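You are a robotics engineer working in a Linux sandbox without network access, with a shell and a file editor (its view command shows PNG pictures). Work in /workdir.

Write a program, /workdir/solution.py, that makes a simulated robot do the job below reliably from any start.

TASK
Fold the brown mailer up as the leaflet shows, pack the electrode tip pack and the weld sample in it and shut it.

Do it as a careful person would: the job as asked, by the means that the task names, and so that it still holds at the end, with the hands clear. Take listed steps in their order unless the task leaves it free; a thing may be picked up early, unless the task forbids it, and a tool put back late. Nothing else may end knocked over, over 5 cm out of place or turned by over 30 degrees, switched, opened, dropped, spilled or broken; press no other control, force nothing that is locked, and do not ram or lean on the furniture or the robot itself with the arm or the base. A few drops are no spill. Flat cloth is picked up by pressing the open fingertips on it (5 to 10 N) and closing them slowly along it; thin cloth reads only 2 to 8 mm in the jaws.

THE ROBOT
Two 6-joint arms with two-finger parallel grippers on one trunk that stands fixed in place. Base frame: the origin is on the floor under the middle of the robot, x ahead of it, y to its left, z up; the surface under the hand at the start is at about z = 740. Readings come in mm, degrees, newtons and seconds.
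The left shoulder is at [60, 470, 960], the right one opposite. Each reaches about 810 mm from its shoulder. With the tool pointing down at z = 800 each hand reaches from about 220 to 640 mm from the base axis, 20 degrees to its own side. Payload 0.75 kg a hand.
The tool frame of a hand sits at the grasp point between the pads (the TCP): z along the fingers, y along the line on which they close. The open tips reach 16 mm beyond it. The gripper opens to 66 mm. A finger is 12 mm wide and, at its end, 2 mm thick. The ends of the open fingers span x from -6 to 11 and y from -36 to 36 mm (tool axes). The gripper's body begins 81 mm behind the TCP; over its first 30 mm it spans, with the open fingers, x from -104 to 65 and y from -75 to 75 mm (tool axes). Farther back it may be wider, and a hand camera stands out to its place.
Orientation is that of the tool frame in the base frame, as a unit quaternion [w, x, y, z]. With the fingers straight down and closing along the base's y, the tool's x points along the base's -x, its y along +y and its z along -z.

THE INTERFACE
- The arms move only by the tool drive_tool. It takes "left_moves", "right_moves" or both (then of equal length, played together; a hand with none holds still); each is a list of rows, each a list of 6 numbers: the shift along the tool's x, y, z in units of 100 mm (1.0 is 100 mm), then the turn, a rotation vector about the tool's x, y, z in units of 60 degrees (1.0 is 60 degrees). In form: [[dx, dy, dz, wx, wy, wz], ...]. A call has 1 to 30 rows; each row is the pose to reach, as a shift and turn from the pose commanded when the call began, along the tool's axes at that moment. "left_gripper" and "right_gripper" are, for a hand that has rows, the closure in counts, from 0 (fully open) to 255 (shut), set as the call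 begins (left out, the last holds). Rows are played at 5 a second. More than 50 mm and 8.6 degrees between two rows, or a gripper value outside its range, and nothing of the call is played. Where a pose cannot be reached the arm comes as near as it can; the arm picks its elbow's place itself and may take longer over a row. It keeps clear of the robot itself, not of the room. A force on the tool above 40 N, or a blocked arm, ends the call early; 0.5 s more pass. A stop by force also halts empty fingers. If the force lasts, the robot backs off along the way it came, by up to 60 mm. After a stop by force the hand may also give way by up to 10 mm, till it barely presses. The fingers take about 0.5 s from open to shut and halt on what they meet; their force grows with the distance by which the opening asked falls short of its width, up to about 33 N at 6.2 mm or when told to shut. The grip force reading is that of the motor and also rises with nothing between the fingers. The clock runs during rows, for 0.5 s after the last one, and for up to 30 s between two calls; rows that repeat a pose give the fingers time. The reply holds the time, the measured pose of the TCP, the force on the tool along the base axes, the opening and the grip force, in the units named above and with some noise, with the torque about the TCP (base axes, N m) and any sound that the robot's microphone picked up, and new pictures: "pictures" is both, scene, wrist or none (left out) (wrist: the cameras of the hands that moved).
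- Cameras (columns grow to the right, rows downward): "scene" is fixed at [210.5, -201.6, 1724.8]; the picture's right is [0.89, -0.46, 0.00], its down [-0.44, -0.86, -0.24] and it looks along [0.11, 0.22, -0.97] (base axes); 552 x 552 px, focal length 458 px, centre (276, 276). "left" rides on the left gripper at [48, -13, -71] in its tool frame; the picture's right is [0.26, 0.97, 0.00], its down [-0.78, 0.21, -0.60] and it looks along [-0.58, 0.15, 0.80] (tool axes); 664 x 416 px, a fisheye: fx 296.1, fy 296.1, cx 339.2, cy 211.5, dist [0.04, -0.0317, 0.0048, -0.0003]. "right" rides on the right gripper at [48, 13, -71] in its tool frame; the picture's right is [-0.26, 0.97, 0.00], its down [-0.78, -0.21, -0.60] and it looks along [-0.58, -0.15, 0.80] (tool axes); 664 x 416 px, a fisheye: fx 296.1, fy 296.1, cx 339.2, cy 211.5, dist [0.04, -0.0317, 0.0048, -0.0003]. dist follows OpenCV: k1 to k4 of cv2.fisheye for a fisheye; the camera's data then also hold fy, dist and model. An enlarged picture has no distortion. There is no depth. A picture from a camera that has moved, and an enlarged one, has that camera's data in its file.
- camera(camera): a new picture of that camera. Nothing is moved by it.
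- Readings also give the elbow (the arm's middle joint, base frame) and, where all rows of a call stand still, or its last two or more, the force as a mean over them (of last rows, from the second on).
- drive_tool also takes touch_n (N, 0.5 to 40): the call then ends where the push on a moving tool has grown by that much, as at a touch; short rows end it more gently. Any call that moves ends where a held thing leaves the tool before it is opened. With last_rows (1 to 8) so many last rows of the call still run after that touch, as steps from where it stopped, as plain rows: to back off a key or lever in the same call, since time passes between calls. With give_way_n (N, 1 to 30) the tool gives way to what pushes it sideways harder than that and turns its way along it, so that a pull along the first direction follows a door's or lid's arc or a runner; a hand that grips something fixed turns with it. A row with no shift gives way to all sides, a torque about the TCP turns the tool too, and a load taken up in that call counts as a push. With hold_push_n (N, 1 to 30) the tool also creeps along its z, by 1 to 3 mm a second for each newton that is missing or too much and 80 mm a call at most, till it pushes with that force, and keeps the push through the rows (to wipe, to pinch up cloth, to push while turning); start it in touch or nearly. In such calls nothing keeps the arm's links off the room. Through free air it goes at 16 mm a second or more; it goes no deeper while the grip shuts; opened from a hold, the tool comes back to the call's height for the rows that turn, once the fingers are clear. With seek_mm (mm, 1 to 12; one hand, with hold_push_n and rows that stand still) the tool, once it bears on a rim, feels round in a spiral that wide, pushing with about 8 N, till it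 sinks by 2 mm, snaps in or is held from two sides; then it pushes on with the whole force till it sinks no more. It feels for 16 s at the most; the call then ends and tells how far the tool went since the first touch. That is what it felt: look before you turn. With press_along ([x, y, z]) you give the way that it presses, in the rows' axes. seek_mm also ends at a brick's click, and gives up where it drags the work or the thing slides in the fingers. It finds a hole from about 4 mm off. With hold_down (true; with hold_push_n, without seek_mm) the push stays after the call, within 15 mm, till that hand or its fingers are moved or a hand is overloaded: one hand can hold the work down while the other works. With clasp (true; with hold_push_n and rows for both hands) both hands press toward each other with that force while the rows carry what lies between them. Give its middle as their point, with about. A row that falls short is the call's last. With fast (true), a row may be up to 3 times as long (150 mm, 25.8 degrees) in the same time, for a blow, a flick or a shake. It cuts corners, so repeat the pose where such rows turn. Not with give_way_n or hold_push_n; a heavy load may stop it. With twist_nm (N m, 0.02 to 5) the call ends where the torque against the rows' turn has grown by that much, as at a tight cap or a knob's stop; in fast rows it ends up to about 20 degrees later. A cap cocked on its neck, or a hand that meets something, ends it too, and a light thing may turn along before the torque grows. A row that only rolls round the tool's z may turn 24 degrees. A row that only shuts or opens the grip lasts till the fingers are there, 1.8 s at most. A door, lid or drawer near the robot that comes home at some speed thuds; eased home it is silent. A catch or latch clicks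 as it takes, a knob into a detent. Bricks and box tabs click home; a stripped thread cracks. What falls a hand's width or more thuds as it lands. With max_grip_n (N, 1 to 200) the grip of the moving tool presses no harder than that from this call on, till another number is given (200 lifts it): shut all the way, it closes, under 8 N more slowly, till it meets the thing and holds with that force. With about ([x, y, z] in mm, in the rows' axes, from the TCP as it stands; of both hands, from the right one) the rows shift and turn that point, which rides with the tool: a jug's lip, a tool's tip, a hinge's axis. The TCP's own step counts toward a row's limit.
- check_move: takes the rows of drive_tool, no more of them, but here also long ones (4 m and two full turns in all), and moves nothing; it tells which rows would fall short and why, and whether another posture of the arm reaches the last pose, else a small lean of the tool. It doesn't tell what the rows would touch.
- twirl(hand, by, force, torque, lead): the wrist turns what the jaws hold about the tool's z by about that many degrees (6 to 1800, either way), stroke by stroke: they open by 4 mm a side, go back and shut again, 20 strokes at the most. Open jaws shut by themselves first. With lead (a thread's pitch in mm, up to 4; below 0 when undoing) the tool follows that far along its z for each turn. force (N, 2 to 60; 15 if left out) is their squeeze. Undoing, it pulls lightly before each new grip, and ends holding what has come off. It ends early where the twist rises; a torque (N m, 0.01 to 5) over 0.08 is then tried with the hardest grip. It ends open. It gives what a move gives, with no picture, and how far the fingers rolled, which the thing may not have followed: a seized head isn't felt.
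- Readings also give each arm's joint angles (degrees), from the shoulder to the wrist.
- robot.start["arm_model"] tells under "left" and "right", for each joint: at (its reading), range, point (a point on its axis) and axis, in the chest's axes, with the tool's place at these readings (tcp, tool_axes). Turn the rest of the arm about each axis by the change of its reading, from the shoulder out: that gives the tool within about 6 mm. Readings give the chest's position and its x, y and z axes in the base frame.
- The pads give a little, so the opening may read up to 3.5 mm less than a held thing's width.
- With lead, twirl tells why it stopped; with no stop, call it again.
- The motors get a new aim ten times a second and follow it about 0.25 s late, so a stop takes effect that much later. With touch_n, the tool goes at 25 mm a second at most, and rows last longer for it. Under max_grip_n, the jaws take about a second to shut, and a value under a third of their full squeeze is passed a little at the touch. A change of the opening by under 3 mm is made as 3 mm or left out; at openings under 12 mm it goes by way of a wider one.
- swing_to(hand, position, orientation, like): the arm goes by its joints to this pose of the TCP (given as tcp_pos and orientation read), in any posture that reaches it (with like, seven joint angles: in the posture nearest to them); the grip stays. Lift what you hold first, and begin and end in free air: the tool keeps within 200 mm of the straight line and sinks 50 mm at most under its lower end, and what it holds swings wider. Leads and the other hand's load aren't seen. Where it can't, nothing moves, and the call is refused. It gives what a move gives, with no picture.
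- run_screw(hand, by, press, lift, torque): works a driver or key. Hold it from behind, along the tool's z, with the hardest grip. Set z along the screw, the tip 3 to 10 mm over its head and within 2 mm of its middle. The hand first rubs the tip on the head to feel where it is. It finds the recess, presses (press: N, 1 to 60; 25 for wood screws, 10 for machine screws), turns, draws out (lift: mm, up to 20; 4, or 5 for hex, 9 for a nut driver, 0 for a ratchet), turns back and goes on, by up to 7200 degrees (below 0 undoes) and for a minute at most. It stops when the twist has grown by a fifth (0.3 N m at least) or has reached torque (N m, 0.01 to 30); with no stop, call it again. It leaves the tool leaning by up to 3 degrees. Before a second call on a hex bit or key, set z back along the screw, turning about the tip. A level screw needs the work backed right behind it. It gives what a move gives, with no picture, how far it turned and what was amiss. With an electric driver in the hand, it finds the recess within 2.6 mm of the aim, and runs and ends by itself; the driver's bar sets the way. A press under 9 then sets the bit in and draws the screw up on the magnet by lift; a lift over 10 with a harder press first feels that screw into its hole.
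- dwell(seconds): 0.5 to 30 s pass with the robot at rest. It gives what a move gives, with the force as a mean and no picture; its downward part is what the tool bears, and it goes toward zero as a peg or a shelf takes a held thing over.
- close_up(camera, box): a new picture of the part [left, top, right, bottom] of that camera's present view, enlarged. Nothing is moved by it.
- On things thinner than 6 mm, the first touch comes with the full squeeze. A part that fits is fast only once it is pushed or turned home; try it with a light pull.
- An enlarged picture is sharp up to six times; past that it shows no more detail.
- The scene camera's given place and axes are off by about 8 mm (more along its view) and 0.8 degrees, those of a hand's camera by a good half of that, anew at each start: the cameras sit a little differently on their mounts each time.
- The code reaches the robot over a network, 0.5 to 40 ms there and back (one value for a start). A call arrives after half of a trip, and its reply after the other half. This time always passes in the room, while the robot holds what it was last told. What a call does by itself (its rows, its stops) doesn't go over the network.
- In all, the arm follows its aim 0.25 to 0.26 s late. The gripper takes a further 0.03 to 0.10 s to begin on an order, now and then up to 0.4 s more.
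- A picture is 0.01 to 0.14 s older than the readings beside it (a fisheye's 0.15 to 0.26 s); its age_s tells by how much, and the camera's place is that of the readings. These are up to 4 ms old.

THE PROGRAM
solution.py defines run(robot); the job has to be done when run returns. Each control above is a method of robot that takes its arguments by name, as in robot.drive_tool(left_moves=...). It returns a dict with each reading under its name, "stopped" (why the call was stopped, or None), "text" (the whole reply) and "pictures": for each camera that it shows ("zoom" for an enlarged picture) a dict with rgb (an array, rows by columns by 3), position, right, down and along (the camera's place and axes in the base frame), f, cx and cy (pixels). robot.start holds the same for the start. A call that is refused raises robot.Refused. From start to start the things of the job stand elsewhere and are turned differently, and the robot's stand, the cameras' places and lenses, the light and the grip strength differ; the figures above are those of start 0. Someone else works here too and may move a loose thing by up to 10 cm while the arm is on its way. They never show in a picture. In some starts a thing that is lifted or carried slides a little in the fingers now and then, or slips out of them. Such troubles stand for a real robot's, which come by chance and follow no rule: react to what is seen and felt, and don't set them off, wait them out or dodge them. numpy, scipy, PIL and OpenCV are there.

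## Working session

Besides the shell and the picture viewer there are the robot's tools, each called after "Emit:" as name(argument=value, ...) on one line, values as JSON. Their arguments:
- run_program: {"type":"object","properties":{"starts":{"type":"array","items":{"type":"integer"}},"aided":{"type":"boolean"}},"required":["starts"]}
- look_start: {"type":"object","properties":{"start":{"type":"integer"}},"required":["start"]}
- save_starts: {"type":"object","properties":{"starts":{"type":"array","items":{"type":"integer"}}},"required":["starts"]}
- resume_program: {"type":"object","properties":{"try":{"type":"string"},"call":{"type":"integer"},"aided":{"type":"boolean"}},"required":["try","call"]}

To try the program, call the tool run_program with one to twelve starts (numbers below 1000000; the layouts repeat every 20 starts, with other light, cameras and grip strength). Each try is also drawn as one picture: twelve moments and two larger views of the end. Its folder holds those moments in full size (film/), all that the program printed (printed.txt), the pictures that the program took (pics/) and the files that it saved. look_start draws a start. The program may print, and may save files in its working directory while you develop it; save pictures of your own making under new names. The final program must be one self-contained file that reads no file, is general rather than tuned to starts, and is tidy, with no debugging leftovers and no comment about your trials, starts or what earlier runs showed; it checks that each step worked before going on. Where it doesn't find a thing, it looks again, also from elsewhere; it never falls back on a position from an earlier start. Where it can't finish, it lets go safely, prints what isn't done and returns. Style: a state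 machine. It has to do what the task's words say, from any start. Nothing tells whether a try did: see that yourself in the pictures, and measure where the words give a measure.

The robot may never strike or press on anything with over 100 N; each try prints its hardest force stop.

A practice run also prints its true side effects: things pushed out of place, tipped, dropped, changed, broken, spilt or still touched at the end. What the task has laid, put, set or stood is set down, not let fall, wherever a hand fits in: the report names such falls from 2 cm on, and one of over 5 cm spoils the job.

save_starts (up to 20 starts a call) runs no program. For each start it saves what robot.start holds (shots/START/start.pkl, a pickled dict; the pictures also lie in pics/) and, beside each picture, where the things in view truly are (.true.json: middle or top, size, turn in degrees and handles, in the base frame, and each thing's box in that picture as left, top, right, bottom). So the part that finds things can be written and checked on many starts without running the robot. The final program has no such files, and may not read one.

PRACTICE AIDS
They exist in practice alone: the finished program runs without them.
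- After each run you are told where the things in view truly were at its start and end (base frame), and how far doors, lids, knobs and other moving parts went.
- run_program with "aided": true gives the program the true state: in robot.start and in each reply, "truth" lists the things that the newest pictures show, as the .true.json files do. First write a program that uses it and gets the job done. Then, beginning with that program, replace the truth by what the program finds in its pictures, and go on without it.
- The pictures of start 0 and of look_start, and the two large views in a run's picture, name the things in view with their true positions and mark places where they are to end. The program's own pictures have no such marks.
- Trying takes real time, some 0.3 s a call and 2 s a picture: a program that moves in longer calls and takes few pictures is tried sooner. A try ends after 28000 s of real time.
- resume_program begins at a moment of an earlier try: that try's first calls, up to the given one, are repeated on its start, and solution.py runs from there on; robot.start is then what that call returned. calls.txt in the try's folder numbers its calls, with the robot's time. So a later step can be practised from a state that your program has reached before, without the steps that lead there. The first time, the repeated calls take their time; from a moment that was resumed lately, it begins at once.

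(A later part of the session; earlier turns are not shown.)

```bash
cd /workdir && sed -n 470,960p solution.py
```

```text
class Trouble(Exception):
    """A step did not do what it should."""


class OutOfReach(Trouble):
    """An arm cannot follow the way that was planned for it."""


class Slipped(Trouble):
    """What the jaws held has left them."""


def read_pose(reply, side):
    R = Rot.from_quat(reply[side + '_orientation'], scalar_first=True).as_matrix()
    return pose(R, reply[side + '_tcp_pos'])


def rows_to(start, poses):
    """Poses as the robot's rows, which count from the pose that was commanded last."""
    return [np.r_[D[:3, 3] / 100, rotvec(D[:3, :3]) / 60].tolist() for D in inv(start) @ np.array(poses)]


class Kin:
    """The kinematics of an arm, over the six of its listed joints that move."""

    USED = [0, 1, 3, 4, 5, 6]

    def __init__(self, start, side):
        model = start['arm_model'][side]
        chest = pose(np.array(start['chest axes']).T, start['chest position'])
        self.at = np.array(model['at'])[self.USED]
        self.range = np.array(model['range'])[self.USED]
        self.point = apply(chest, np.array(model['point'])[self.USED])
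        self.axis = np.array([unit(a) for a in np.array(model['axis'])[self.USED]]) @ chest[:3, :3].T
        self.home = chest @ pose(Rot.from_matrix(np.array(model['tool_axes']).T).as_matrix(), model['tcp'])

    def chain(self, q):
        """The tool's pose, and a point and the axis of every joint."""
        T, points, axes = np.eye(4), [], []
        for point, axis, angle in zip(self.point, self.axis, np.asarray(q) - self.at):
            points.append(T[:3, :3] @ point + T[:3, 3])
            axes.append(T[:3, :3] @ axis)
            T = T @ turn_about(point, axis, angle)
        return T @ self.home, np.array(points), np.array(axes)

    def fk(self, q):
        return self.chain(q)[0]

    def jac(self, q):
        T, points, axes = self.chain(q)
        return T, np.vstack([np.radians(np.cross(axes, T[:3, 3] - points)).T, axes.T])

    def ik(self, T, q):
        """The joint angles near q that put the tool at T, and the error that is left."""
        q, weight = np.array(q, float), np.repeat([1.0, 3.0], 3)
        for _ in range(60):
            now, J = self.jac(q)
            error = np.r_[T[:3, 3] - now[:3, 3], rotvec(T[:3, :3] @ now[:3, :3].T)] * weight
            if np.linalg.norm(error) < 0.02:
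                break
            J = J * weight[:, None]
            step = np.linalg.solve(J.T @ J + 1e-3 * np.eye(6), J.T @ error)
            q = np.clip(q + step * min(1, 20 / np.abs(step).max()), *self.range.T)
        return q, np.linalg.norm(error)


class Arm:
    """One arm: its calibrated kinematics and the command that its soft joints follow."""

    STIFFNESS = np.array([2.5, 4.6, 4.2, 0.7, 2.0, 0.3])
    SAG = np.array([0, 1.2, 0.42, 0, 0.1, 0])
    PLAY = np.array([0.2, 1.12, 0.6, 0.35, 0.28, 0.35])
    REVERSAL = np.array([0.06, 0.1, 0.1, 0.3, 0.3, 0.3])
    WRISTS = [(q4, q5, q6) for q4, q5 in ((0, 60), (90, 40), (-90, 40), (0, -40), (90, -40), (-90, -40))
              for q6 in (-130, 0, 130)]

    def __init__(self, start, side):
        self.side, self.kin = side, Kin(start, side)
        self.offset = np.zeros(6)
        self.mount = inv(read_pose(start, side)) @ camera_pose(start['pictures'][side])
        self.push = np.zeros(3)
        self.update(start)
        self.resume()

    def update(self, reply):
        self.q, _ = self.kin.ik(read_pose(reply, self.side), np.array(reply[self.side + '_joint angles'])[Kin.USED])
        self.opening = reply[self.side + '_opening']
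        self.pinching = reply[self.side + '_grip_force'] > 8 and self.opening > 0.8

    def resume(self):
        """After a stop the robot holds the arm where it is."""
        self.cmd, self.goal_q = self.kin.fk(self.q - self.SAG), self.q.copy()
        self.drift, self.load = np.zeros(6), np.zeros(3)

    @property
    def T(self):
        return self.kin.fk(self.q + self.offset)

    @property
    def goal(self):
        return self.kin.fk(self.goal_q + self.offset)

    def solve(self, T, seed):
        q, err = self.kin.ik(T, seed + self.offset)
        return q - self.offset, err

    def track(self, poses, q):
        """The joint goals for poses that follow each other closely, or None if the arm cannot keep to them."""
        out = []
        for T in poses:
            new, err = self.solve(T, q)
            if err > 1 or np.abs(new - q).max() > 30:
                return None
            out.append(q := new)
        return out

    def postures(self, way):
        """The postures at the start of a way from which all of it stays clear of joint limits and of the straight wrist, best first."""
        poses = [T for A, B in zip(way, way[1:]) for T in between(A, B, count(A, B, 40, 8))]
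        tried, ranked = [], []
        for wrist in self.WRISTS:
            q, err = self.solve(way[0], np.r_[50, 30, 90, wrist])
            if err > 0.5 or any(np.abs(q - other).max() < 5 for other in tried):
                continue
            tried.append(q)
            rest = self.track(poses, q)
            if rest is not None:
                Q = np.array([q] + rest)
                room = min((Q - self.kin.range[:, 0]).min(), (self.kin.range[:, 1] - Q).min(), np.abs(Q[:, 4]).min() - 9)
                if room > 2:
                    ranked.append((np.abs(q - self.goal_q)[3:].max() / 40 + 3 * (q[4] < 0) - min(room, 14), q))
        return [q for _, q in sorted(ranked, key=lambda entry: entry[0])]

    def commands(self, goals):
        """The poses to command so that sagging, sticky joints reach these goals and press with the wanted push."""
        out, last = [], self.q
        for q in goals:
            self.drift = np.clip(self.drift + (q - last) / self.REVERSAL, -1, 1)
            self.load = self.load + np.clip(self.push - self.load, -5, 5)
            wind = np.degrees(self.kin.jac(q)[1][:3]).T @ self.load / 1000 / self.STIFFNESS
            out.append(self.kin.fk(q - self.SAG + self.PLAY * self.drift + wind))
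            last = q
        return out


class Rig:
    """The robot's controls, in terms of true poses of its hands; clicked holds the hands at whose move a click was heard."""

    def __init__(self, robot):
        self.robot = robot
        self.arm = {h: Arm(robot.start, h) for h in SIDES}
        self.scene = camera_pose(robot.start['pictures']['scene'])
        self.clicked = set()

    def call(self, name, **args):
        try:
            reply = getattr(self.robot, name)(**args)
        except self.robot.Refused as refusal:
            raise OutOfReach(f'{name} was refused: {refusal}') from None
        if 'left_tcp_pos' in reply:
            for arm in self.arm.values():
                arm.update(reply)
        if 'heard: click' in reply['text']:
            self.clicked |= {h for h in SIDES if h + '_moves' in args}
        return reply

    def wait(self, seconds):
        while seconds > 0:
            self.call('dwell', seconds=min(seconds, 30))
            seconds -= 30

    def swing(self, h, q, halvings=2):
        """Takes a free hand to a posture by its joints; a swing that the robot refuses is made in halves."""
        arm = self.arm[h]
        aim_q = q - arm.SAG
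        T = arm.kin.fk(aim_q)
        try:
            reply = self.call('swing_to', hand=h, position=T[:3, 3].tolist(), like=np.insert(aim_q, 2, 0).tolist(),
                              orientation=Rot.from_matrix(T[:3, :3]).as_quat(scalar_first=True).tolist())
        except OutOfReach:
            if not halvings:
                raise
            self.swing(h, (arm.goal_q + q) / 2, halvings - 1)
            return self.swing(h, q, halvings - 1)
        arm.resume()
        if reply['stopped']:
            raise Trouble(f'the {h} arm was stopped: {reply["stopped"]}')
        arm.cmd, arm.goal_q = T, q

    def can_follow(self, h, way):
        """Asks the robot whether a hand would keep clear of its body on the first stretch of a way."""
        arm = self.arm[h]
        qs = arm.track([T for A, B in zip([arm.goal, *way], way) for T in between(A, B, count(A, B, 50, 12))][:30], arm.goal_q)
        if qs is None:
            return False
        rows = rows_to(arm.cmd, [arm.kin.fk(q - arm.SAG) for q in qs])
        return 'fall short' not in self.call('check_move', **{h + '_moves': rows})['text']

    def play(self, goals, grip=None, pictures='none', **options):
        """Plays the joint goals of one or both hands, one a row."""
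        rows = max(map(len, goals.values()))
        for i in range(0, rows, 30):
            for h, qs in goals.items():
                arm = self.arm[h]
                poses = arm.commands(qs[i:i + 30])
                options[h + '_moves'] = rows_to(arm.cmd, poses)
                if grip is not None:
                    options[h + '_gripper'] = int(np.clip(round(255 * (1 - grip / OPEN)), 0, 255))
                arm.cmd, arm.goal_q = poses[-1], qs[i:i + 30][-1]
            reply = self.call('drive_tool', pictures=pictures if i + 30 >= rows else 'none', **options)
            if reply['stopped'] or 'out of reach' in reply['text']:
                for h in goals:
                    self.arm[h].resume()
                told = [line for line in reply['text'].split('\n') if 'stopped' in line or 'reach' in line]
                raise (Slipped if 'left the tool' in reply['text'] else Trouble)('a move was cut short: ' + ' '.join(told))
        return reply

    def together(self, ways, step=22.0, turn=5.0, rest=0, **options):
        """Takes hands along straight lines through their poses; step and turn are the most per row, rest adds rows that stand still."""
        legs = {h: list(zip([self.arm[h].goal, *way], way)) for h, way in ways.items()}
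        counts = np.max([[count(A, B, step, turn) for A, B in pairs] for pairs in legs.values()], axis=0)
        goals = {}
        for h, pairs in legs.items():
            arm = self.arm[h]
            qs = arm.track([T for (A, B), n in zip(pairs, counts) for T in between(A, B, n)], arm.goal_q)
            if qs is None:
                raise OutOfReach(f'the {h} hand cannot reach {ways[h][-1][:3, 3].round()}')
            qs = qs or [arm.goal_q]
            goals[h] = qs + qs[-1:] * rest
        return self.play(goals, **options)

    def move(self, h, *way, **options):
        return self.together({h: way}, **options)

    def squeeze(self, h, T, grip, **options):
        """Narrows the jaws on card that yields, which the robot may take for a slip, while the hand goes to a pose."""
        for _ in range(3):
            try:
                return self.move(h, T, grip=grip, **options)
            except Slipped:
                pass
        return self.move(h, T, grip=grip, **options)

    def press(self, newtons, *hands, inward=0):
        """Makes hands press down, and toward the other hand, where they stand; with 0 they stop pressing."""
        for h in hands:
            self.arm[h].push = np.array([0, -SIDES[h] * inward, -newtons], float)
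        self.together({h: [] for h in hands}, rest=int(max(np.abs(self.arm[h].push - self.arm[h].load).max() for h in hands) / 5))

    def hand_view(self, h):
        if self.arm[h].opening < OPEN - 5:
            self.move(h, grip=OPEN, rest=2)
        self.wait(0.5)
        picture, arm = self.call('camera', camera=h)['pictures'][h], self.arm[h]
        return View(picture, arm.T @ arm.mount, HAND_SLACK)

    def scene_view(self, point=None, radius=None):
        """The scene camera's whole picture, or an enlargement of what lies round a point."""
        if point is None:
            return View(self.call('camera', camera='scene')['pictures']['scene'], self.scene, SCENE_SLACK)
        whole = View(self.robot.start['pictures']['scene'], self.scene, SCENE_SLACK)
        size = np.array(whole.card.shape[::-1])
        half = min(radius * whole.f[0] / np.linalg.norm(point - self.scene[:3, 3]), size.min() / 2)
        middle = np.clip(whole.project(point), half, size - half)
        box = np.r_[middle - half, middle + half].astype(int).tolist()
        return View(self.call('close_up', camera='scene', box=box)['pictures']['zoom'], self.scene, SCENE_SLACK)


def hand_pose(h, frame, u, v, z, lean=0, roll=0, turn=0, back=0, pitch=0, finger=0):
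    """A pose of a hand in a frame on the table; the two hands mirror each other.

    The middle between the fingertips is u ahead, v to the hand's own side and z up. The hand leans outward by lean and
    toward the robot by back; pitch then tips all of it toward the robot and turn swings it about the upright.
    At roll 0 its camera is outside and it closes along u.
    With finger, the point that far outward along the closing line is placed instead of the middle.
    """
    k = SIDES[h]
    R = (rot([0, 0, 1], k * turn) @ rot([0, 1, 0], -pitch) @ rot([1, 0, 0], -k * lean) @ rot([0, 1, 0], -back)
         @ np.array([[0, k, 0], [k, 0, 0], [0, 0, -1]]) @ rot([0, 0, 1], k * roll))
    outward = R[:, 1] * np.sign(k * R[1, 1] - R[2, 1])
    return frame @ pose(R, np.array([u, k * v, z]) - TIP * R[:, 2] - finger * outward)


# ---------------------------------------------------------------- the job

BENCH = pose(None, [0, 0, TABLE])
OTHER = {'left': 'right', 'right': 'left'}
TAG = {'left': 'L', 'right': 'R'}
FACING = flat(380, 0, -90)
LID_CREASE = (47.5, 59.3)
LID = 89.6
# For each kind of flap: the side it is swept from, its crease, and the finger's heights and leans before and after.
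# The finger climbs on a back ear, or the back wall would tip forward and jam the ear on the floor.
FLAPS = {'fear': (1, 79.9, (24, 24), (50, 50)), 'bear': (-1, 79.9, (23, 36), (56, 64)), 'wing': (-1, 72, (88, 88), (66, 66))}
PACK, WELD = 'electrode tip pack', 'weld sample'
# The sample is gripped by its ridge, or by its flanges if it lies upside down.
GRIP_WIDTHS = {PACK: [50], WELD: [24, 48]}
RELEASE_Z = {PACK: 19, WELD: 29}
# The front and the top of the robot's plate, and points on a shut hand's hull.
PLATE = (185.0, 825.0)
HAND = np.array([(x, side * y, TIP - behind) for side in (1, -1) for x, y, behind in (
    (0, 2, 0), (-15, 12, 25), (15, 12, 25), (-24, 23, 50), (22, 23, 50), (-24, 76, 90), (16, 76, 90), (-24, 38, 90),
    (62, 22, 88), (-100, 24, 110), (-118, 24, 137))])
# Distances and tilts from which a hand's camera looks: like the working postures for calibrating, from above otherwise.
CALIBRATION_LOOKS = [(300, dict(lean=12)), (220, dict(lean=35)), (200, dict(lean=55)), (230, dict(lean=40, pitch=-35)),
                     (200, dict(lean=40, pitch=20)), (220, dict(lean=8, roll=-90)), (220, dict(roll=-90, back=30)),
                     (220, dict(lean=52, roll=-90)), (290, dict(lean=30, roll=-90))]
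LOOKS = [(320, dict(lean=20)), (360, dict(lean=25, roll=-90)), (400, dict(lean=25, pitch=15))]
# Places on the flat blank where a fingertip may press to slide it.
SPOTS = np.array([(x, y, 0) for x in (-180, -115, -55, 0, 55, 115, 180) for y in (-25, 0, 25)]
                 + [(x, y, 0) for x in (-50, 0, 50) for y in (-72, 75, 125, 170, 215)])


class Bench:
    """What is known of the things on the table, and the looks and moves that the states share."""

    def __init__(self, robot):
        self.rig = Rig(robot)
        self.arm = self.rig.arm
        self.M = None
        self.shape = dict.fromkeys(PANELS, 0.0)
        self.items, self.exit, self.carried = {}, {}, {}

    def at(self, h, u, v, z, *args, **kwargs):
        """A hand pose in the mailer's frame, turned by quarters so that u points away from the robot."""
        quarter = 90 * round(yaw_of(self.M) / 90)
        return hand_pose(h, self.M @ pose(rot([0, 0, 1], -quarter)), u, v, z, *args, **kwargs)

    def clearance(self, h, postures):
        """How near a hand comes to the mailer, to things on the table and to the robot's plate as it swings through postures."""
        arm = self.arm[h]
        hull = HAND + np.outer(np.sign(HAND[:, 1]) * (HAND[:, 2] > -60), [0, arm.opening / 2, 0])
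        path = [q for a, b in zip(postures, postures[1:]) for q in np.linspace(a, b, int(np.abs(a - b).max() / 3) + 2)]
        P = np.vstack([apply(arm.kin.fk(q + arm.offset), hull) for q in path])
        room = min(P[:, 2].min() - TABLE - 16, np.hypot(*np.maximum(P[:, ::2] - PLATE, 0).T).min())
        return room if self.M is None else min(room, cKDTree(card_points(self.M, self.shape)).query(P)[0].min())

    def begin(self, h, *way):
        """Brings a free hand to the start of a way, in a posture that suits all of it, and lifts it over what lies between."""
        arm = self.arm[h]
        postures = arm.postures(way)
        if not postures:
            raise OutOfReach(f'the {h} hand cannot follow the way from {way[0][:3, 3].round()}')
        q = postures[0]
        above = lambda T, seed, by: arm.solve(pose(None, [0, SIDES[h] * by / 2, by]) @ T, seed)[0]
        routes = [[q]]
        for by in (50, 100):
            first, last = above(arm.goal, arm.goal_q, by), above(way[0], q, by)
            routes += [[last, q], [first, q], [first, last, q]]
        enough = min(25, *(self.clearance(h, [end, end]) - 2 for end in (arm.goal_q, q)))
        for step in max(routes, key=lambda route: min(enough, self.clearance(h, [arm.goal_q, *route]))):
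            self.rig.swing(h, step)

    def rest(self, h):
        self.begin(h, hand_pose(h, BENCH, 350, 330, 170, lean=10))

    def look(self, h, target, far, tilt):
        """Points a hand's camera at a place, or as near it as the arm reaches, from that far away and takes a picture."""
        for aside in (0, 60, 120):
            T = hand_pose(h, BENCH, 0, 0, 0, **tilt)
            spot = self.arm[h].mount[:3, 3] + far * unit([-0.3, 0, 1])
            T[:3, 3] = target + [-aside / 2, SIDES[h] * aside, 0] - T[:3, :3] @ spot
            T = raised(T, max(TABLE + 70 - T[2, 3], 0))
            if near(T, self.arm[h].goal, 20, 2):
                break
            if self.arm[h].postures([T]):
                self.begin(h, T)
                break
        return self.rig.hand_view(h)

    def locate(self, hands=SIDES, guesses=({},), doubtful=()):
        """Measures where the mailer is and how its panels stand; after a poor fit the hands look from elsewhere and farther round."""
        middle = apply(self.M, [0, 0, 30])
        hands = sorted(hands, key=lambda h: SIDES[h] * self.arm[h].goal[1, 3])
        for (far, tilt), reach in zip(LOOKS, (120, 200, 320)):
            views = [self.look(h, middle, far, tilt) for h in hands] + [self.rig.scene_view(middle, 150 + reach)]
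            fit = fit_mailer(views, self.M, [self.shape | guess for guess in guesses], doubtful, reach)
            if fit:
                self.M, self.shape = fit
                return views
        raise Trouble('the mailer was not recognised')

    def confirm(self, h, *doubtful):
        """Looks again with the free hand once the other one holds the mailer."""
        before = self.M
        self.locate([h], doubtful=doubtful)
        if not near(before, self.M, 16, 9):
            raise Trouble('the mailer has moved')

    def survey(self, names):
        """Finds items anywhere on the table; the one that shows more orange is the tip pack."""
        views = []
        for x in (470, 320, 400):
            views += [self.look(h, np.array([x, 270 * k, TABLE]), 380, dict(roll=-90, lean=8)) for h, k in SIDES.items()]
            views.append(self.rig.scene_view())
            if x == 470:
                continue
            taken, found = card_points(self.M, self.shape), []
            for _ in names:
                fit, item = max((search_item(views, flat(380, y, 0), 210, taken) for y in (-380, 0, 380)), key=lambda f: f[0])
                taken = np.vstack([taken, item_points(item)])
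                found += [item] if fit > 0.65 else []
            if len(found) == len(names):
                found.sort(key=lambda item: -orange_share(views, item))
                self.items.update({name: found[0 if name == PACK else -1] for name in names})
                return
        raise Trouble(f'the {" or the ".join(names)} was not found')

    def hold_flat(self, h, u, v, lean=35, turn=0, grip=25, force=14):
        """Presses two fingertips on a panel that lies on the table; a hand that already presses steps over to the new place."""
        at = lambda out, z: self.at(h, u, v + out, z, lean, turn=turn)
        if self.arm[h].push.any():
            self.rig.press(0, h)
            self.rig.move(h, raised(self.arm[h].goal, 20), step=8)
        else:
            self.begin(h, at(50, 120), at(0, 6), at(0, 60) if turn else at(-75, 6))
        self.exit[h] = [at(0, 12), backed(at(0, 20), 130)]
        self.rig.move(h, at(0, 60 if turn else 28), at(0, 18), grip=grip)
        self.rig.move(h, at(0, 6), step=4)
        self.rig.press(force, h, inward=3)

    def hold_front(self, h, v=36, z=40, lean=35):
        """Pinches the front wall from above, which keeps it upright, sets the mailer straight and presses it on the table."""
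        grasp = self.at(h, -46.5, v, z, lean)
        straight = FACING @ inv(self.M) @ grasp
        self.begin(h, backed(grasp, 115), grasp, straight)
        self.rig.move(h, backed(grasp, 40), grip=40)
        self.rig.move(h, grasp, step=12)
        self.rig.squeeze(h, grasp, 0, rest=4)
        if not self.arm[h].pinching:
            raise Trouble('the jaws missed the front wall')
        self.rig.move(h, straight, step=5, turn=2)
        self.M, self.exit[h] = FACING, [backed(straight, 40), backed(straight, 115)]
        self.rig.press(8, h)

    def hold_rim(self, h):
        """Presses two fingertips on the outer edge of a side wall, where the lid passes them."""
        at = lambda v, z: self.at(h, 0, v, z, 24)
        self.exit[h] = [at(86, 75), at(140, 150)]
        self.begin(h, at(140, 150), at(82, 60))
        self.rig.move(h, at(88, 85), grip=60)
        self.rig.move(h, at(82, 72), at(82, 61), step=5)
        self.rig.press(20, h, inward=2)
        if self.lag(h)[1] < -7:
            raise Trouble('the fingertips missed the side wall')

    def let_go(self, h):
        self.rig.press(0, h)
        if self.arm[h].pinching:
            self.rig.move(h, grip=30, rest=2)
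        self.rig.move(h, *self.exit.pop(h))

    def lag(self, h):
        """How far outward and upward of their goal the fingertips have come to rest."""
        arm = self.arm[h]
        _, y, z = apply(arm.T, [0, 0, TIP]) - apply(arm.goal, [0, 0, TIP])
        return SIDES[h] * y, z

    def back_off(self):
        """After trouble: sets down what is carried, opens the jaws and draws both hands away, the holding one last."""
        for h in sorted(SIDES, key=lambda h: h in self.exit):
            arm = self.arm[h]
            arm.push = np.zeros(3)
            if h in self.carried and arm.opening > 10:
                with suppress(Trouble):
                    self.rig.move(h, *self.carried[h], step=12)
            with suppress(Trouble):
                self.rig.squeeze(h, arm.goal, min(arm.opening + 25, OPEN), max_grip_n=200, rest=2)
            if arm.goal[2, 3] < TABLE + 200:
                with suppress(Trouble):
                    self.rig.move(h, backed(arm.goal, 50), raised(backed(arm.goal, 80), 30), step=12)
        self.exit, self.carried = {}, {}

    def pick(self, h, name, grasps):
        """Hovers over an item until its picture agrees with where it is thought to be, then grips it; returns the grasp.

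        Each entry of grasps holds a hand pose in the item's frame and the poses that are to follow it.
        """
        for _ in range(4):
            seen = self.items.pop(name)
            item = turned(seen, wrap(yaw_of(seen) - 90, 180))
            ways = ([raised(item @ grasp, 110), item @ grasp, *rest] for grasp, rest in grasps)
            for way in ways:
                with suppress(OutOfReach):
                    self.begin(h, *way)
                    if self.rig.can_follow(h, way[1:]):
                        break
            else:
                raise Trouble(f'the {name} is out of reach')
```

```bash
cd /workdir && sed -n 960,1452p solution.py
```

```text
                raise Trouble(f'the {name} is out of reach')
            if not on_rim(item):
                views = [self.rig.hand_view(h), self.rig.scene_view(item[:3, 3], 190)]
                fit, seen = search_item(views, item, 120, card_points(self.M, self.shape))
                if fit < 0.6:
                    raise Trouble(f'the {name} is not where it was')
            self.items[name] = seen
            seen = turned(seen, yaw_of(item) + wrap(yaw_of(seen) - 90 - yaw_of(item), 180))
            if near(seen, item, 15, 12):
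                break
        A = seen @ inv(item) @ way[1]
        del self.items[name]
        self.rig.move(h, raised(A, 25))
        self.rig.move(h, A, step=6)
        if self.lag(h)[1] > 4.5:
            raise Trouble(f'the fingers came down on the {name}')
        self.rig.squeeze(h, A, 0, max_grip_n=25, rest=5)
        self.check_grip(h, name)
        return A, way[2:]

    def check_grip(self, h, name):
        if all(abs(self.arm[h].opening - width) > 6 for width in GRIP_WIDTHS[name]):
            raise Trouble(f'the jaws do not hold the {name}')


class State(NamedTuple):
    aim: str
    done: bool
    action: Callable
    outcomes: list = [{}]
    tries: int = 4


class Job(Bench):
    """The state machine: each state has a test of whether its work is done, and the first one that is not done runs."""

    def __init__(self, robot):
        super().__init__(robot)
        self.parked, self.packed, self.filled = {}, set(), 0.0
        self.lid_hand = self.expected = self.brought = None
        self.runs = Counter()
        self.out_of_reach = self.lid_down = False

    def states(self):
        """The states in their order; outcomes are the hinge angles that an action may leave, the wanted ones first."""
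        s, runs = self.shape, self.runs
        shutting = runs['shut the lid'] > 0 and s['lid'] > 25
        placed = lambda goal, mm, degrees: near(self.M, goal, *((6, 2) if self.out_of_reach else (mm, degrees)))
        yield State('calibrate the cameras', self.M is not None, self.calibrate, [])
        yield State('see the mailer', self.expected is None, self.inspect, [], 2)
        for name in (WELD, PACK):
            yield State(f'put the {name} aside', name in self.parked, partial(self.park, name), [] if name == WELD else [{}], 5)
        walls_up = s['back'] > 86 - 5 * runs['raise the back wall'] or runs['turn the front to the robot']
        yield State('turn the blank sideways', walls_up or placed(self.sideways(), 24, 8), self.turn_sideways, tries=9)
        yield State('raise the front wall', s['front'] > 72 or runs['raise the back wall'], self.raise_front,
                    [{'front': 84, 'base': 4, 'back': 4}], 6)
        yield State('raise the back wall', walls_up, self.raise_back, [{'back': 84, 'base': 0}, {'back': 50, 'base': 0}])
        yield State('turn the front to the robot', shutting or placed(FACING, 32, 10), partial(self.drag, FACING), tries=8)
        for h, t in TAG.items():
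            ears = {'fear' + t: 94, 'bear' + t: 94}
            yield State(f'fold the {h} ears', s['outer' + t] > 20 or min(s[ear] for ear in ears) > 75, partial(self.fold_ears, h), [ears])
        for h, t in reversed(TAG.items()):
            aim = f'lock the {h} side wall'
            walls = [dict(zip(('outer' + t, 'top' + t, 'inner' + t), a)) for a in ((90, 83, 97), (45, 48, 63), (50, 0, 0))]
            yield State(aim, s['outer' + t] > 80 and (h in self.rig.clicked or runs[aim] > 1), partial(self.lock_side, h), walls)
        for h, t in TAG.items():
            yield State(f'fold the {h} wing', shutting or s['wing' + t] > 82, partial(self.fold_wing, h), [{'wing' + t: 94}])
        yield State('fold the tuck flap', s['lid'] < -25 or len(self.packed) == 2, self.fold_tuck, [{'lid': -38, 'tuck': 51}])
        for name in (PACK, WELD):
            yield State(f'pack the {name}', name in self.packed, partial(self.pack, name), [{'wingL': 94, 'wingR': 94}], 6)
        shut = self.lid_down and s['lid'] > 86 and s['tuck'] > 78
        yield State('shut the lid', shut, self.shut_lid, [{'lid': 91, 'tuck': 88}, {'lid': 50, 'tuck': 70}])

    def step(self, state):
        """Runs a state's action; what it may have done to the mailer, or left undone, is then to be looked at."""
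        print(state.aim)
        self.runs[state.aim] += 1
        if state.outcomes:
            unchanged = {name: self.shape[name] for name in state.outcomes[0]}
            self.expected = state.outcomes + [unchanged] * bool(unchanged)
            self.out_of_reach = False
        try:
            state.action()
        except Trouble as trouble:
            print(f'trying to {state.aim}: {trouble}')
            self.out_of_reach |= isinstance(trouble, OutOfReach) and bool(state.outcomes)
            self.back_off()

    def inspect(self):
        views = self.locate(guesses=self.expected, doubtful=list(self.expected[0]))
        if self.brought:
            self.check_packed(self.brought, views)
        self.expected = self.brought = None
        del self.runs['see the mailer']

    def run(self):
        while (state := next((state for state in self.states() if not state.done), None)) and self.runs[state.aim] < state.tries:
            self.step(state)
        for h in SIDES:
            with suppress(Trouble):
                self.rest(h)
        print(f'not done: could not {state.aim}, nor do what comes after it' if state else 'done: the mailer is folded, packed and shut')

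    # ------------------------------------------------------------ getting ready

    def calibrate(self):
        for h in SIDES:
            self.rest(h)
        M = search_mailer([self.rig.scene_view()], FACING, {}, 300, range(0, 360, 6))
        middle = apply(M, [0, 50, 0])
        calibration = Calibration(self.rig, M)
        if not calibration.add(self.rig.scene_view(middle, 270)):
            raise Trouble('the blank was not found')
        for h, k in SIDES.items():
            target = np.array([np.clip(middle[0], 350, 410), k * max(k * middle[1], -30), TABLE])
            if sum(calibration.add(self.look(h, target, far, tilt), h) for far, tilt in CALIBRATION_LOOKS) < 5:
                raise Trouble(f'the {h} camera saw too little of the blank')
            self.rest(h)
        fit = fit_mailer([self.rig.scene_view(middle, 270)], calibration.M, [{}], ())
        if not fit or not near(fit[0], calibration.M, 3, 1):
            raise Trouble('the blank has moved')
        self.M = calibration.M
        self.lid_hand = 'left' if abs(yaw_of(self.M)) <= 95 else 'right'

    def hand_for(self, name):
        if name not in self.items:
            self.survey([other for other in (PACK, WELD) if other not in self.packed])
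        return 'left' if self.items[name][1, 3] > 0 else 'right'

    def park(self, name):
        """Sets an item down at the side of the table, clear of the blank and of the hands."""
        h = self.hand_for(name)
        taken = np.vstack([card_points(self.M, self.shape), *(item_points(item) for other, item in self.items.items() if other != name)])
        spots = (flat(x, SIDES[h] * y, 0) for x, y in ((400, 385), (400, 430), (400, 480), (500, 385), (310, 450), (400, 540)))
        spot = max(spots, key=lambda spot: min(85, np.linalg.norm(taken - spot[:3, 3], axis=1).min()))
        grasps = [hand_pose(h, pose(rot([0, 0, 1], turn)), 0, 0, 9, lean) for lean in (0, 15, -15, 28, -28) for turn in (0, 180)]
        A, (B,) = self.pick(h, name, [(grasp, [spot @ flat(0, 0, turn, 0) @ grasp]) for grasp in grasps for turn in (0, 180)])
        self.carried[h] = [raised(A, 10), A]
        self.rig.move(h, raised(A, 10), raised(B, 10), B, step=14)
        self.check_grip(h, name)
        self.rig.move(h, grip=OPEN, max_grip_n=200, rest=2)
        del self.carried[h]
        self.rig.move(h, raised(B, 100))
        self.items[name] = spot @ flat(0, 0, 90, 0)
        self.parked[name] = SIDES[h]

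    def sideways(self):
        k = SIDES[self.lid_hand]
        return flat(354, -60 * k, 90 - 90 * k)

    def turn_sideways(self):
        """Slides the flat blank under both hands until the lid lies toward one of them, as far as they reach in one stroke."""
        goal = self.sideways()
        if self.shape['front'] > 60:
            return self.drag(goal)
        goal = goal @ flat(0, 0, np.clip(wrap(yaw_of(goal) - yaw_of(self.M)), -6, 6), 0)
        farthest = lambda T: apply(T, RIM)[:, 0].max()
        room = max(farthest(self.M), 585)
        path = [self.M, *between(self.M, goal, count(self.M, goal, 12, 5))]
        path = [pose(None, [min(room - farthest(T), 0), 0, 0]) @ T for T in path]
        tracks = np.array([apply(T, SPOTS) for T in path]) - [0, 0, TABLE]
        for n in range(len(path), 1, -1):
            x, y = tracks[:n, :, 0], tracks[:n, :, 1]
            strain = {h: (np.maximum(np.hypot(x - 60, y - 470 * k) - 520, 0) + 4 * np.maximum(310 - x, x - 480).clip(0)).max(0)
                      for h, k in SIDES.items()}
            apart = (y[:, :, None] - y[:, None, :]).min(0)
            cost = strain['left'][:, None] + strain['right'] + np.abs(apart - 170)
            cost[(apart < 100) | (strain['left'][:, None] > 150) | (strain['right'] > 150)] = np.inf
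            if np.isfinite(cost.min()):
                break
        else:
            raise Trouble('the hands do not reach the blank')
        spots = dict(zip(SIDES, np.unravel_index(cost.argmin(), cost.shape)))
        ways = {h: [hand_pose(h, BENCH, p[0], SIDES[h] * p[1], 6, 40) for p in tracks[:n, i]] for h, i in spots.items()}
        for h, way in ways.items():
            self.begin(h, raised(way[0], 90), *way)
        self.rig.together({h: [raised(way[0], 12)] for h, way in ways.items()}, grip=0)
        self.rig.together({h: way[:1] for h, way in ways.items()}, step=4)
        self.rig.press(7, *SIDES)
        self.rig.together({h: way[1:] for h, way in ways.items()}, step=10, rest=2)
        self.M = path[n - 1]
        self.rig.press(0, *SIDES)
        self.rig.together({h: [raised(way[-1], 90)] for h, way in ways.items()})

    # ------------------------------------------------------------ folding

    def feel_floor(self, h, T):
        """Lowers a fingertip toward a pose just under the table's top and tells how far above that it stays."""
        self.rig.move(h, T, step=3)
        return self.lag(h)[1]

    def lift_edge(self, h, u, edge, crease, angle):
        """Raises panels off the table: a fingertip bears on their cut edge, harder after a slip, and takes it round the crease."""
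        at = lambda v, z: self.at(h, u, v, z, 8, -90, finger=23)
        reach = edge - crease
        self.begin(h, at(edge + 8, 110), at(edge - 14, 0), at(crease + 30, 45), at(edge + 30, 110))
        for bite in (8, 11, 14):
            self.rig.move(h, at(edge + 8, 10), grip=46)
            floor = self.feel_floor(h, at(edge + 8, -3)) - 4
            self.rig.move(h, at(edge + 6, floor), at(edge - bite, floor), step=3, rest=1)
            axis = crease + self.lag(h)[0] - bite
            arc = lambda a: at(*polar(axis, floor, reach - ramp(a, 8, bite, angle, bite - 2), a))
            self.rig.move(h, *map(arc, (2, 4, 6)), step=3)
            self.rig.move(h, *map(arc, range(8, angle + 1, 3)), step=6, rest=2)
            held = self.lag(h)[0] > bite / 2 - 1
            self.rig.wait(10 * held)
            self.rig.move(h, *map(arc, range(angle, 4, -3)), at(*polar(axis, 0, reach + 12, 5)), step=9)
            if held:
                break
        self.rig.move(h, at(edge + 30, 110), step=14)

    def pry(self, h, at, edge, crease, angle):
        """Slips the lower finger under an edge that stands a little off the table, and bends the crease behind it."""
        arc = [at(*polar(crease, 4, edge - crease - 14, a), 33) for a in range(0, angle + 1, 6)]
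        self.rig.move(h, at(edge + 20, 25, 33), at(edge + 12, 11, 33), grip=OPEN)
        floor = self.feel_floor(h, at(edge + 12, -2, 33)) - 2
        self.rig.move(h, at(edge + 12, floor + 1, 33), at(edge - 14, floor + 1, 33), step=5)
        if self.lag(h)[0] > 8:
            raise Trouble('the finger did not get under the card')
        self.rig.move(h, *arc[1:], step=15, rest=10)
        self.rig.move(h, *arc[-2:0:-1], at(edge - 10, 4, 33), step=15)

    def raise_front(self):
        """Creases the back wall so that a finger gets under the front wall, and bends that far past upright: card springs back."""
        holder, h = self.lid_hand, OTHER[self.lid_hand]
        at = lambda v, z, finger: self.at(h, 28, v, z, 52, -90, finger=finger)
        arc = lambda a, r: at(*polar(46.5, CARD / 2, r, a, 3), 20)
        lying = self.shape['front'] < 30
        self.hold_flat(holder, 28, 64 if lying else 30)
        self.shape['base'] = self.shape['back'] if lying else 0
        self.confirm(h)
        if lying:
            self.lift_edge(h, 28, 104.3, -46.5, 23)
        self.begin(h, at(150, 110, 33), at(96, 4, 33), arc(90, 40), arc(155, 40))
        if lying:
            self.pry(h, at, 104.3, -46.5, 24)
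            self.hold_flat(holder, 28, -8)
            self.rig.move(h, arc(10, 47), grip=40, step=6)
            self.rig.move(h, *(arc(a, ramp(a, 10, 47, 45, 42)) for a in range(15, 96, 10)), *(arc(a, 44) for a in (75, 55, 35)), step=9)
            self.hold_flat(holder, 28, 30)
        else:
            self.rig.move(h, at(125, 25, 33), at(112, 4, 33), grip=40)
            self.rig.move(h, arc(15, 46), arc(30, 44), step=9)
        self.rig.move(h, *(arc(a, 42) for a in range(48, 149, 10)), step=9, rest=3)
        self.rig.wait(12)
        self.rig.move(h, *(arc(a, 42) for a in range(145, 60, -10)), at(130, 110, 20), step=14)
        self.shape.update(front=84, base=0, back=4)
        self.let_go(holder)

    def raise_back(self):
        """Shut fingers go under the lid and bend the back wall far past upright, while the other hand holds a side flap down."""
        h = self.lid_hand
        self.hold_flat(OTHER[h], 142, 18, lean=51, turn=-14, grip=0, force=26)
        self.shape['base'] = 0
        self.confirm(h, 'back')
        if self.shape['back'] < 13:
            low = lambda v, z, finger: self.at(h, 20, v, z, 52, -90, finger=finger)
            self.begin(h, low(290, 110, 33), low(233, 4, 33), low(180, 130, 33))
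            self.pry(h, low, 245.2, 46.5, 42)
            self.rig.move(h, low(275, 10, 33), low(300, 90, 33))
            self.shape['back'] = 16
        at = lambda v, z, lean=50: self.at(h, ramp(v, 110, 55, 170, 32), v, z, lean)
        radius = lambda a: ramp(a, 5, 184, 15, 178, 20, 168, 25, 142, 30, 110, 35, 95, 45, 88, 130, 85, 150, 72)
        lean = lambda a: ramp(a, 5, 50, 10, 58, 20, 76, 25, 82, 30, 79, 45, 68, 90, 55, 160, 35)
        over = [at(*polar(46.5, CARD / 2, radius(a), a, 6), lean(a)) for a in range(5, 161, 5)]
        self.begin(h, at(290, 110), at(255, 10), *over)
        self.rig.move(h, at(255, 10), grip=0)
        self.rig.move(h, *over, step=12, rest=3)
        self.rig.wait(50)
        self.rig.move(h, *over[:9:-2], at(200, 150), step=14)
        self.shape['back'] = 84
        self.let_go(OTHER[h])

    def drag(self, goal):
        """Takes the mailer by its front wall to another place on the table."""
        wall = apply(self.M, [0, -46.5, 0])
        h = OTHER[self.lid_hand] if abs(wrap(yaw_of(self.M) + 90)) > 40 else 'left' if wall[1] > 0 else 'right'
        grasp = hand_pose(h, pose(rot([0, 0, 1], 90)), -46.5, 35, 36)
        way = [T @ grasp for T in (self.M, *between(self.M, goal, 8))]
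        self.rest(OTHER[h])
        self.begin(h, raised(way[0], 90), *way, raised(way[-1], 90))
        self.rig.move(h, raised(way[0], 35), grip=44)
        self.rig.move(h, way[0], step=12)
        self.rig.squeeze(h, way[0], 0, rest=4)
        try:
            self.rig.move(h, *way[1:], step=12, turn=4, rest=2)
        finally:
            moved = self.arm[h].T @ inv(grasp)
            self.M = flat(*moved[:2, 3], yaw_of(moved))
        self.rig.move(h, grip=36, rest=2)
        self.rig.move(h, raised(way[-1], 90))

    def fold_flap(self, h, flap):
        """One finger sweeps an ear or a wing round its upright crease; then the jaws pinch it flat on its wall."""
        s, crease, heights, leans = FLAPS[flap]
        tipped = panel_frames(self.shape)['lid'] @ inv(panel_frames({'back': 90})['lid']) if flap == 'wing' else np.eye(4)

        def at(v, across, up=0, angle=90):
            z, lean = (np.interp(angle, (0, 75), ends) for ends in (heights, leans))
            return self.M @ tipped @ inv(self.M) @ self.at(h, s * (across - 22), v, z + up, lean)
        sweep = [at(*polar(crease, -46.5, 29, a, 5), 0, a) for a in range(-45, 121, 15)] + [at(crease - 20, -23.5)]
        self.begin(h, at(190, -72, 70, 0), *sweep, at(150, -20, 70))
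        self.rig.move(h, at(140, -72, 5, 0), grip=44)
        self.rig.move(h, *sweep, step=9)
        self.rig.squeeze(h, sweep[-1], 0, rest=8)
        self.rig.move(h, grip=50, rest=2)
        self.rig.move(h, at(125, -20), at(190, -20, 70), step=14)
        self.shape[flap + TAG[h]] = 94

    def fold_ears(self, h):
        ears = [ear for ear in ('fear', 'bear') if self.shape[ear + TAG[h]] <= 75]
        self.hold_front(OTHER[h])
        self.confirm(h)
        for ear in ears:
            self.fold_flap(h, ear)
        self.let_go(OTHER[h])

    def raise_side(self, h):
        """The holding hand lifts the mailer's front so that a finger gets under the side flap and bends it up."""
        low = lambda v, z: self.at(h, -25, v, z, 52, -90, finger=33)
        arc = lambda a: low(*polar(83.2, CARD / 2, ramp(a, 5, 96, 45, 78), a, 3))
        self.begin(h, low(270, 110), low(180, 4), arc(45), arc(90), arc(35), low(230, 70))
        self.rig.move(h, low(240, 25), low(222, 4), grip=OPEN)
        held = self.arm[OTHER[h]].goal
        self.rig.press(0, OTHER[h])
        self.rig.move(OTHER[h], raised(held, 25), step=8, rest=1)
        self.rig.move(h, low(182, 4), step=8)
        self.rig.move(OTHER[h], held, step=8)
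        self.rig.press(8, OTHER[h])
        self.rig.move(h, *(arc(a) for a in range(10, 91, 10)), step=9, rest=4)
        self.rig.move(h, *(arc(a) for a in range(80, 29, -10)), low(240, 70), step=14)
        self.shape['outer' + TAG[h]] = 48

    def roll_side(self, h):
        """One finger rolls the inner wall over the ears while the other backs the outer wall; then the jaws press the tab home."""
        def at(v, z, lean, finger):
            return self.at(h, ramp(lean, 6, 4, 16, -10), v, z, lean, -90, back=ramp(lean, 10, 32, 28, 0), finger=finger)
        upper = lambda v, z, lean: at(v, z, lean, -23)
        lower = lambda z, lean, opening: at(86.5, z, lean, opening / 2)
        if self.shape['inner' + TAG[h]] < 30:
            opening, start = 46, [upper(225, 100, 55), upper(200, 75, 55)]
            rise = [upper(*polar(83.2, CARD / 2, 97, a, 3), 55) for a in (34, 45, 60, 75, 90)] + [upper(60, 87, 50)]
        else:
            opening, start = OPEN, [at(200, 90, 55, 33), at(160, 20, 55, 33)]
            rise = [at(*polar(83.2, CARD / 2, 47, a, 3), 55, 33) for a in (25, 45, 60, 75, 88)] + [at(86.5, 44, 40, 33)]
        over = [lower(43, 36, 46), lower(39, 28, 46), lower(34, 16, 46), lower(30, 6, 46)]
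        self.begin(h, *start, *rise, *over, lower(5, -2, 10), lower(130, 10, 10))
        self.rig.move(h, start[1], grip=opening)
        self.rig.move(h, *rise, step=9)
        self.rig.squeeze(h, over[0], 46, step=7, turn=4)
        self.rig.move(h, *over[1:], step=7, turn=4)
        for z, lean, opening in ((25, 2, 39), (22, -2, 26)):
            self.rig.squeeze(h, lower(z, lean, opening), opening, step=4, rest=1)
        self.seat_tab(h, lower)
        self.rig.squeeze(h, lower(28, 0, 9), 26, rest=2, max_grip_n=200)
        self.rig.move(h, lower(80, 2, 9), lower(130, 10, 9))

    def seat_tab(self, h, at):
        """Squeezes the rolled wall flat, grips it near its top and strokes it down until the tab is heard to click."""
        for force in (10, 13, 7):
            self.rig.squeeze(h, at(22, -2, 8), 0, rest=4, max_grip_n=200)
            self.rig.squeeze(h, at(22, 0, 9), 16, rest=1)
            self.rig.squeeze(h, at(42, 0, 9), 16, step=7, rest=1)
            self.rig.squeeze(h, at(42, 0, 9), 0, rest=6, max_grip_n=force)
            for z in (30, 24, 18, 13):
                self.rig.squeeze(h, at(z, 0, 9), 0, step=3, rest=1)
                if h in self.rig.clicked:
                    return
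            self.rig.squeeze(h, at(24, -2, 9), 18, rest=2, max_grip_n=200)

    def lock_side(self, h):
        self.rig.clicked.discard(h)
        self.hold_front(OTHER[h])
        self.confirm(h)
        if self.shape['outer' + TAG[h]] < 30:
            self.raise_side(h)
        self.roll_side(h)
        self.rest(h)
        self.let_go(OTHER[h])

    def fold_wing(self, h):
        self.hold_front(OTHER[h], 44, 45, 38)
        self.confirm(h)
        self.fold_flap(h, 'wing')
        self.let_go(OTHER[h])

    def fold_tuck(self):
        """Pinches the tuck flap from above and takes it backward: that folds it, and bends the lid out of the hands' way."""
        h = 'right'
        self.hold_front(OTHER[h], 44, 45, 38)
        self.confirm(h)

        def at(lid, tuck, r=22):
            u, z = polar(*polar(*LID_CREASE, LID, 90 + lid), r, 90 + lid + tuck)
            return self.at(h, u, 30 + 0.5 * (r - 22), z, 28, pitch=lid + tuck)
        now = self.shape['back'] + self.shape['lid'] - 90, self.shape['tuck']
        bend = [at(*now)] + [at(-a, ramp(a, 0, 0, 40, 40, 80, 100)) for a in range(10, 81, 10) if -a < now[0]]
        self.begin(h, at(*now, 100), *bend, at(-45, 57, 100))
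        self.rig.move(h, at(*now, 65), grip=50)
        self.rig.move(h, bend[0], step=12)
        self.rig.squeeze(h, bend[0], 0, rest=4)
        self.rig.move(h, *bend[1:], step=9, rest=10)
        self.rig.move(h, at(-60, 75), at(-45, 57), step=9)
        self.rig.move(h, grip=44, rest=2)
        self.rig.move(h, at(-45, 57, 100))
        self.shape.update(lid=-38, tuck=51)
        self.let_go(OTHER[h])

    # ------------------------------------------------------------ packing and shutting

    def pack(self, name):
        """Carries an item past the front of the wings and sets it down in the mailer, the sample on top of the pack."""
        try:
            h, self.brought = self.hand_for(name), name
        except Trouble:
            # A dropped item may lean on the side wall; it lies down when the mailer is drawn away.
            self.drag(pose(None, [0, -45 * self.parked[name], 0]) @ FACING)
            raise
        self.rest(OTHER[h])
        low, high, *over = (self.at(h, u, v, z, 12) for u, v, z in ((-30, 200, 30), (-30, 165, 95), (-30, 35, 95), (1, 0, 85)))
        beside = [] if on_rim(self.items[name]) else [low, high]
        B = self.at(h, 1, 0, RELEASE_Z[name], 12)
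        grasps = [hand_pose(h, pose(rot([0, 0, 1], turn)), 0, 0, 9, 12) for turn in (0, 180)]
        A, _ = self.pick(h, name, [(grasp, [*beside, *over, B]) for grasp in grasps])
        self.carried[h] = [raised(A, 90), A]
        self.rig.move(h, raised(A, 20), *beside, step=16)
        self.check_grip(h, name)
        self.carried[h] = [*over[::-1], *beside[::-1], raised(A, 20), A]
        self.rig.move(h, *over, raised(B, 20), step=14)
        self.rig.move(h, B, step=5, rest=1)
        self.check_grip(h, name)
        self.rig.move(h, grip=self.arm[h].opening + 7, max_grip_n=200, rest=2)
        del self.carried[h]
        self.rig.move(h, *over[::-1], high, step=16)

    def check_packed(self, name, views):
        """An item is packed when the hands see more of the mailer's floor covered, and it does not lie on the rim."""
        fit, item = search_rim(views, self.M)
        filled = filled_share(views[:len(SIDES)], self.M)
        if fit > 0.7:
            self.items[name] = item
        elif filled > self.filled + 0.09:
            self.packed.add(name)
            self.filled = filled

    def shut_lid(self):
        """One finger brings the lid down and feels that it is home, while the other curls the tuck flap in behind the front wall."""
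        h, opening = 'right', 44
        self.hold_rim(OTHER[h])
        self.confirm(h)
        on_lid = lambda lid, r, behind=CARD / 2: np.array(polar(*LID_CREASE, r, 90 + lid, behind))
        on_tuck = lambda lid, tuck: np.array(polar(*on_lid(lid, LID, 0), 26, 90 + lid + tuck, CARD / 2))

        def at(point, pitch, lean):
            u, z = polar(*point, 6 * np.sin(np.radians(lean)), 90 + pitch)
            return self.at(h, u, ramp(lean, 45, 40, 70, 55), z, lean, pitch=pitch, turn=SIDES[h] * (-89 - yaw_of(self.M)))

        def shove(lid):
            pitch = ramp(lid, -10, -40, 45, -12)
            return at(polar(*on_tuck(lid, 58), opening / 2, pitch), pitch, ramp(lid, -45, 72, 30, 45))

        def wedge(lid, tuck):
            lower = on_tuck(lid, tuck)
            upper = min((on_lid(lid, r) for r in range(25, 88)), key=lambda p: abs(np.linalg.norm(p - lower) - opening))
            return at((lower + upper) / 2, np.degrees(np.arctan2(*(upper - lower)[::-1])), 45)
        lid = self.shape['lid']
        push = [shove(a) for a in range(-60, 31, 10) if a > min(lid - 22, 10)]
        curl = [wedge(45, tuck) for tuck in range(60, 121, 15)]
        enter = [wedge(a, 120) for a in (52, 59, 66)]
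        down = [wedge(a, tuck) for a, tuck in ((69, 105), (72, 80), (75, 50), (78, 20), (84, 0), (91, 0))]
        if lid > 68 and self.shape['tuck'] > 78:
            self.begin(h, raised(down[-1], 110), down[-1])
            self.rig.move(h, wedge(60, 0), grip=opening)
            down = [wedge(a, 0) for a in (70, 80, 91)]
        else:
            aside = lambda out, up: pose(None, [0, SIDES[h] * out, up]) @ push[0]
            self.begin(h, aside(105, 35), *push, *curl, *enter, *down, raised(down[-1], 80))
            self.rig.move(h, aside(45, 0), grip=opening)
            self.rig.move(h, *push, step=12)
            self.rig.move(h, *curl, step=6)
            self.rig.move(h, *enter, step=5, rest=1)
        self.rig.move(h, *down, step=5)
        self.rig.press(8, h)
        self.rig.wait(8)
        self.lid_down = self.lag(h)[1] < 7
        self.rig.press(0, h)
        self.rig.move(h, raised(down[-1], 20), step=5)
        self.rig.move(h, raised(down[-1], 110))
        self.let_go(OTHER[h])


def run(robot):
    Job(robot).run()
```

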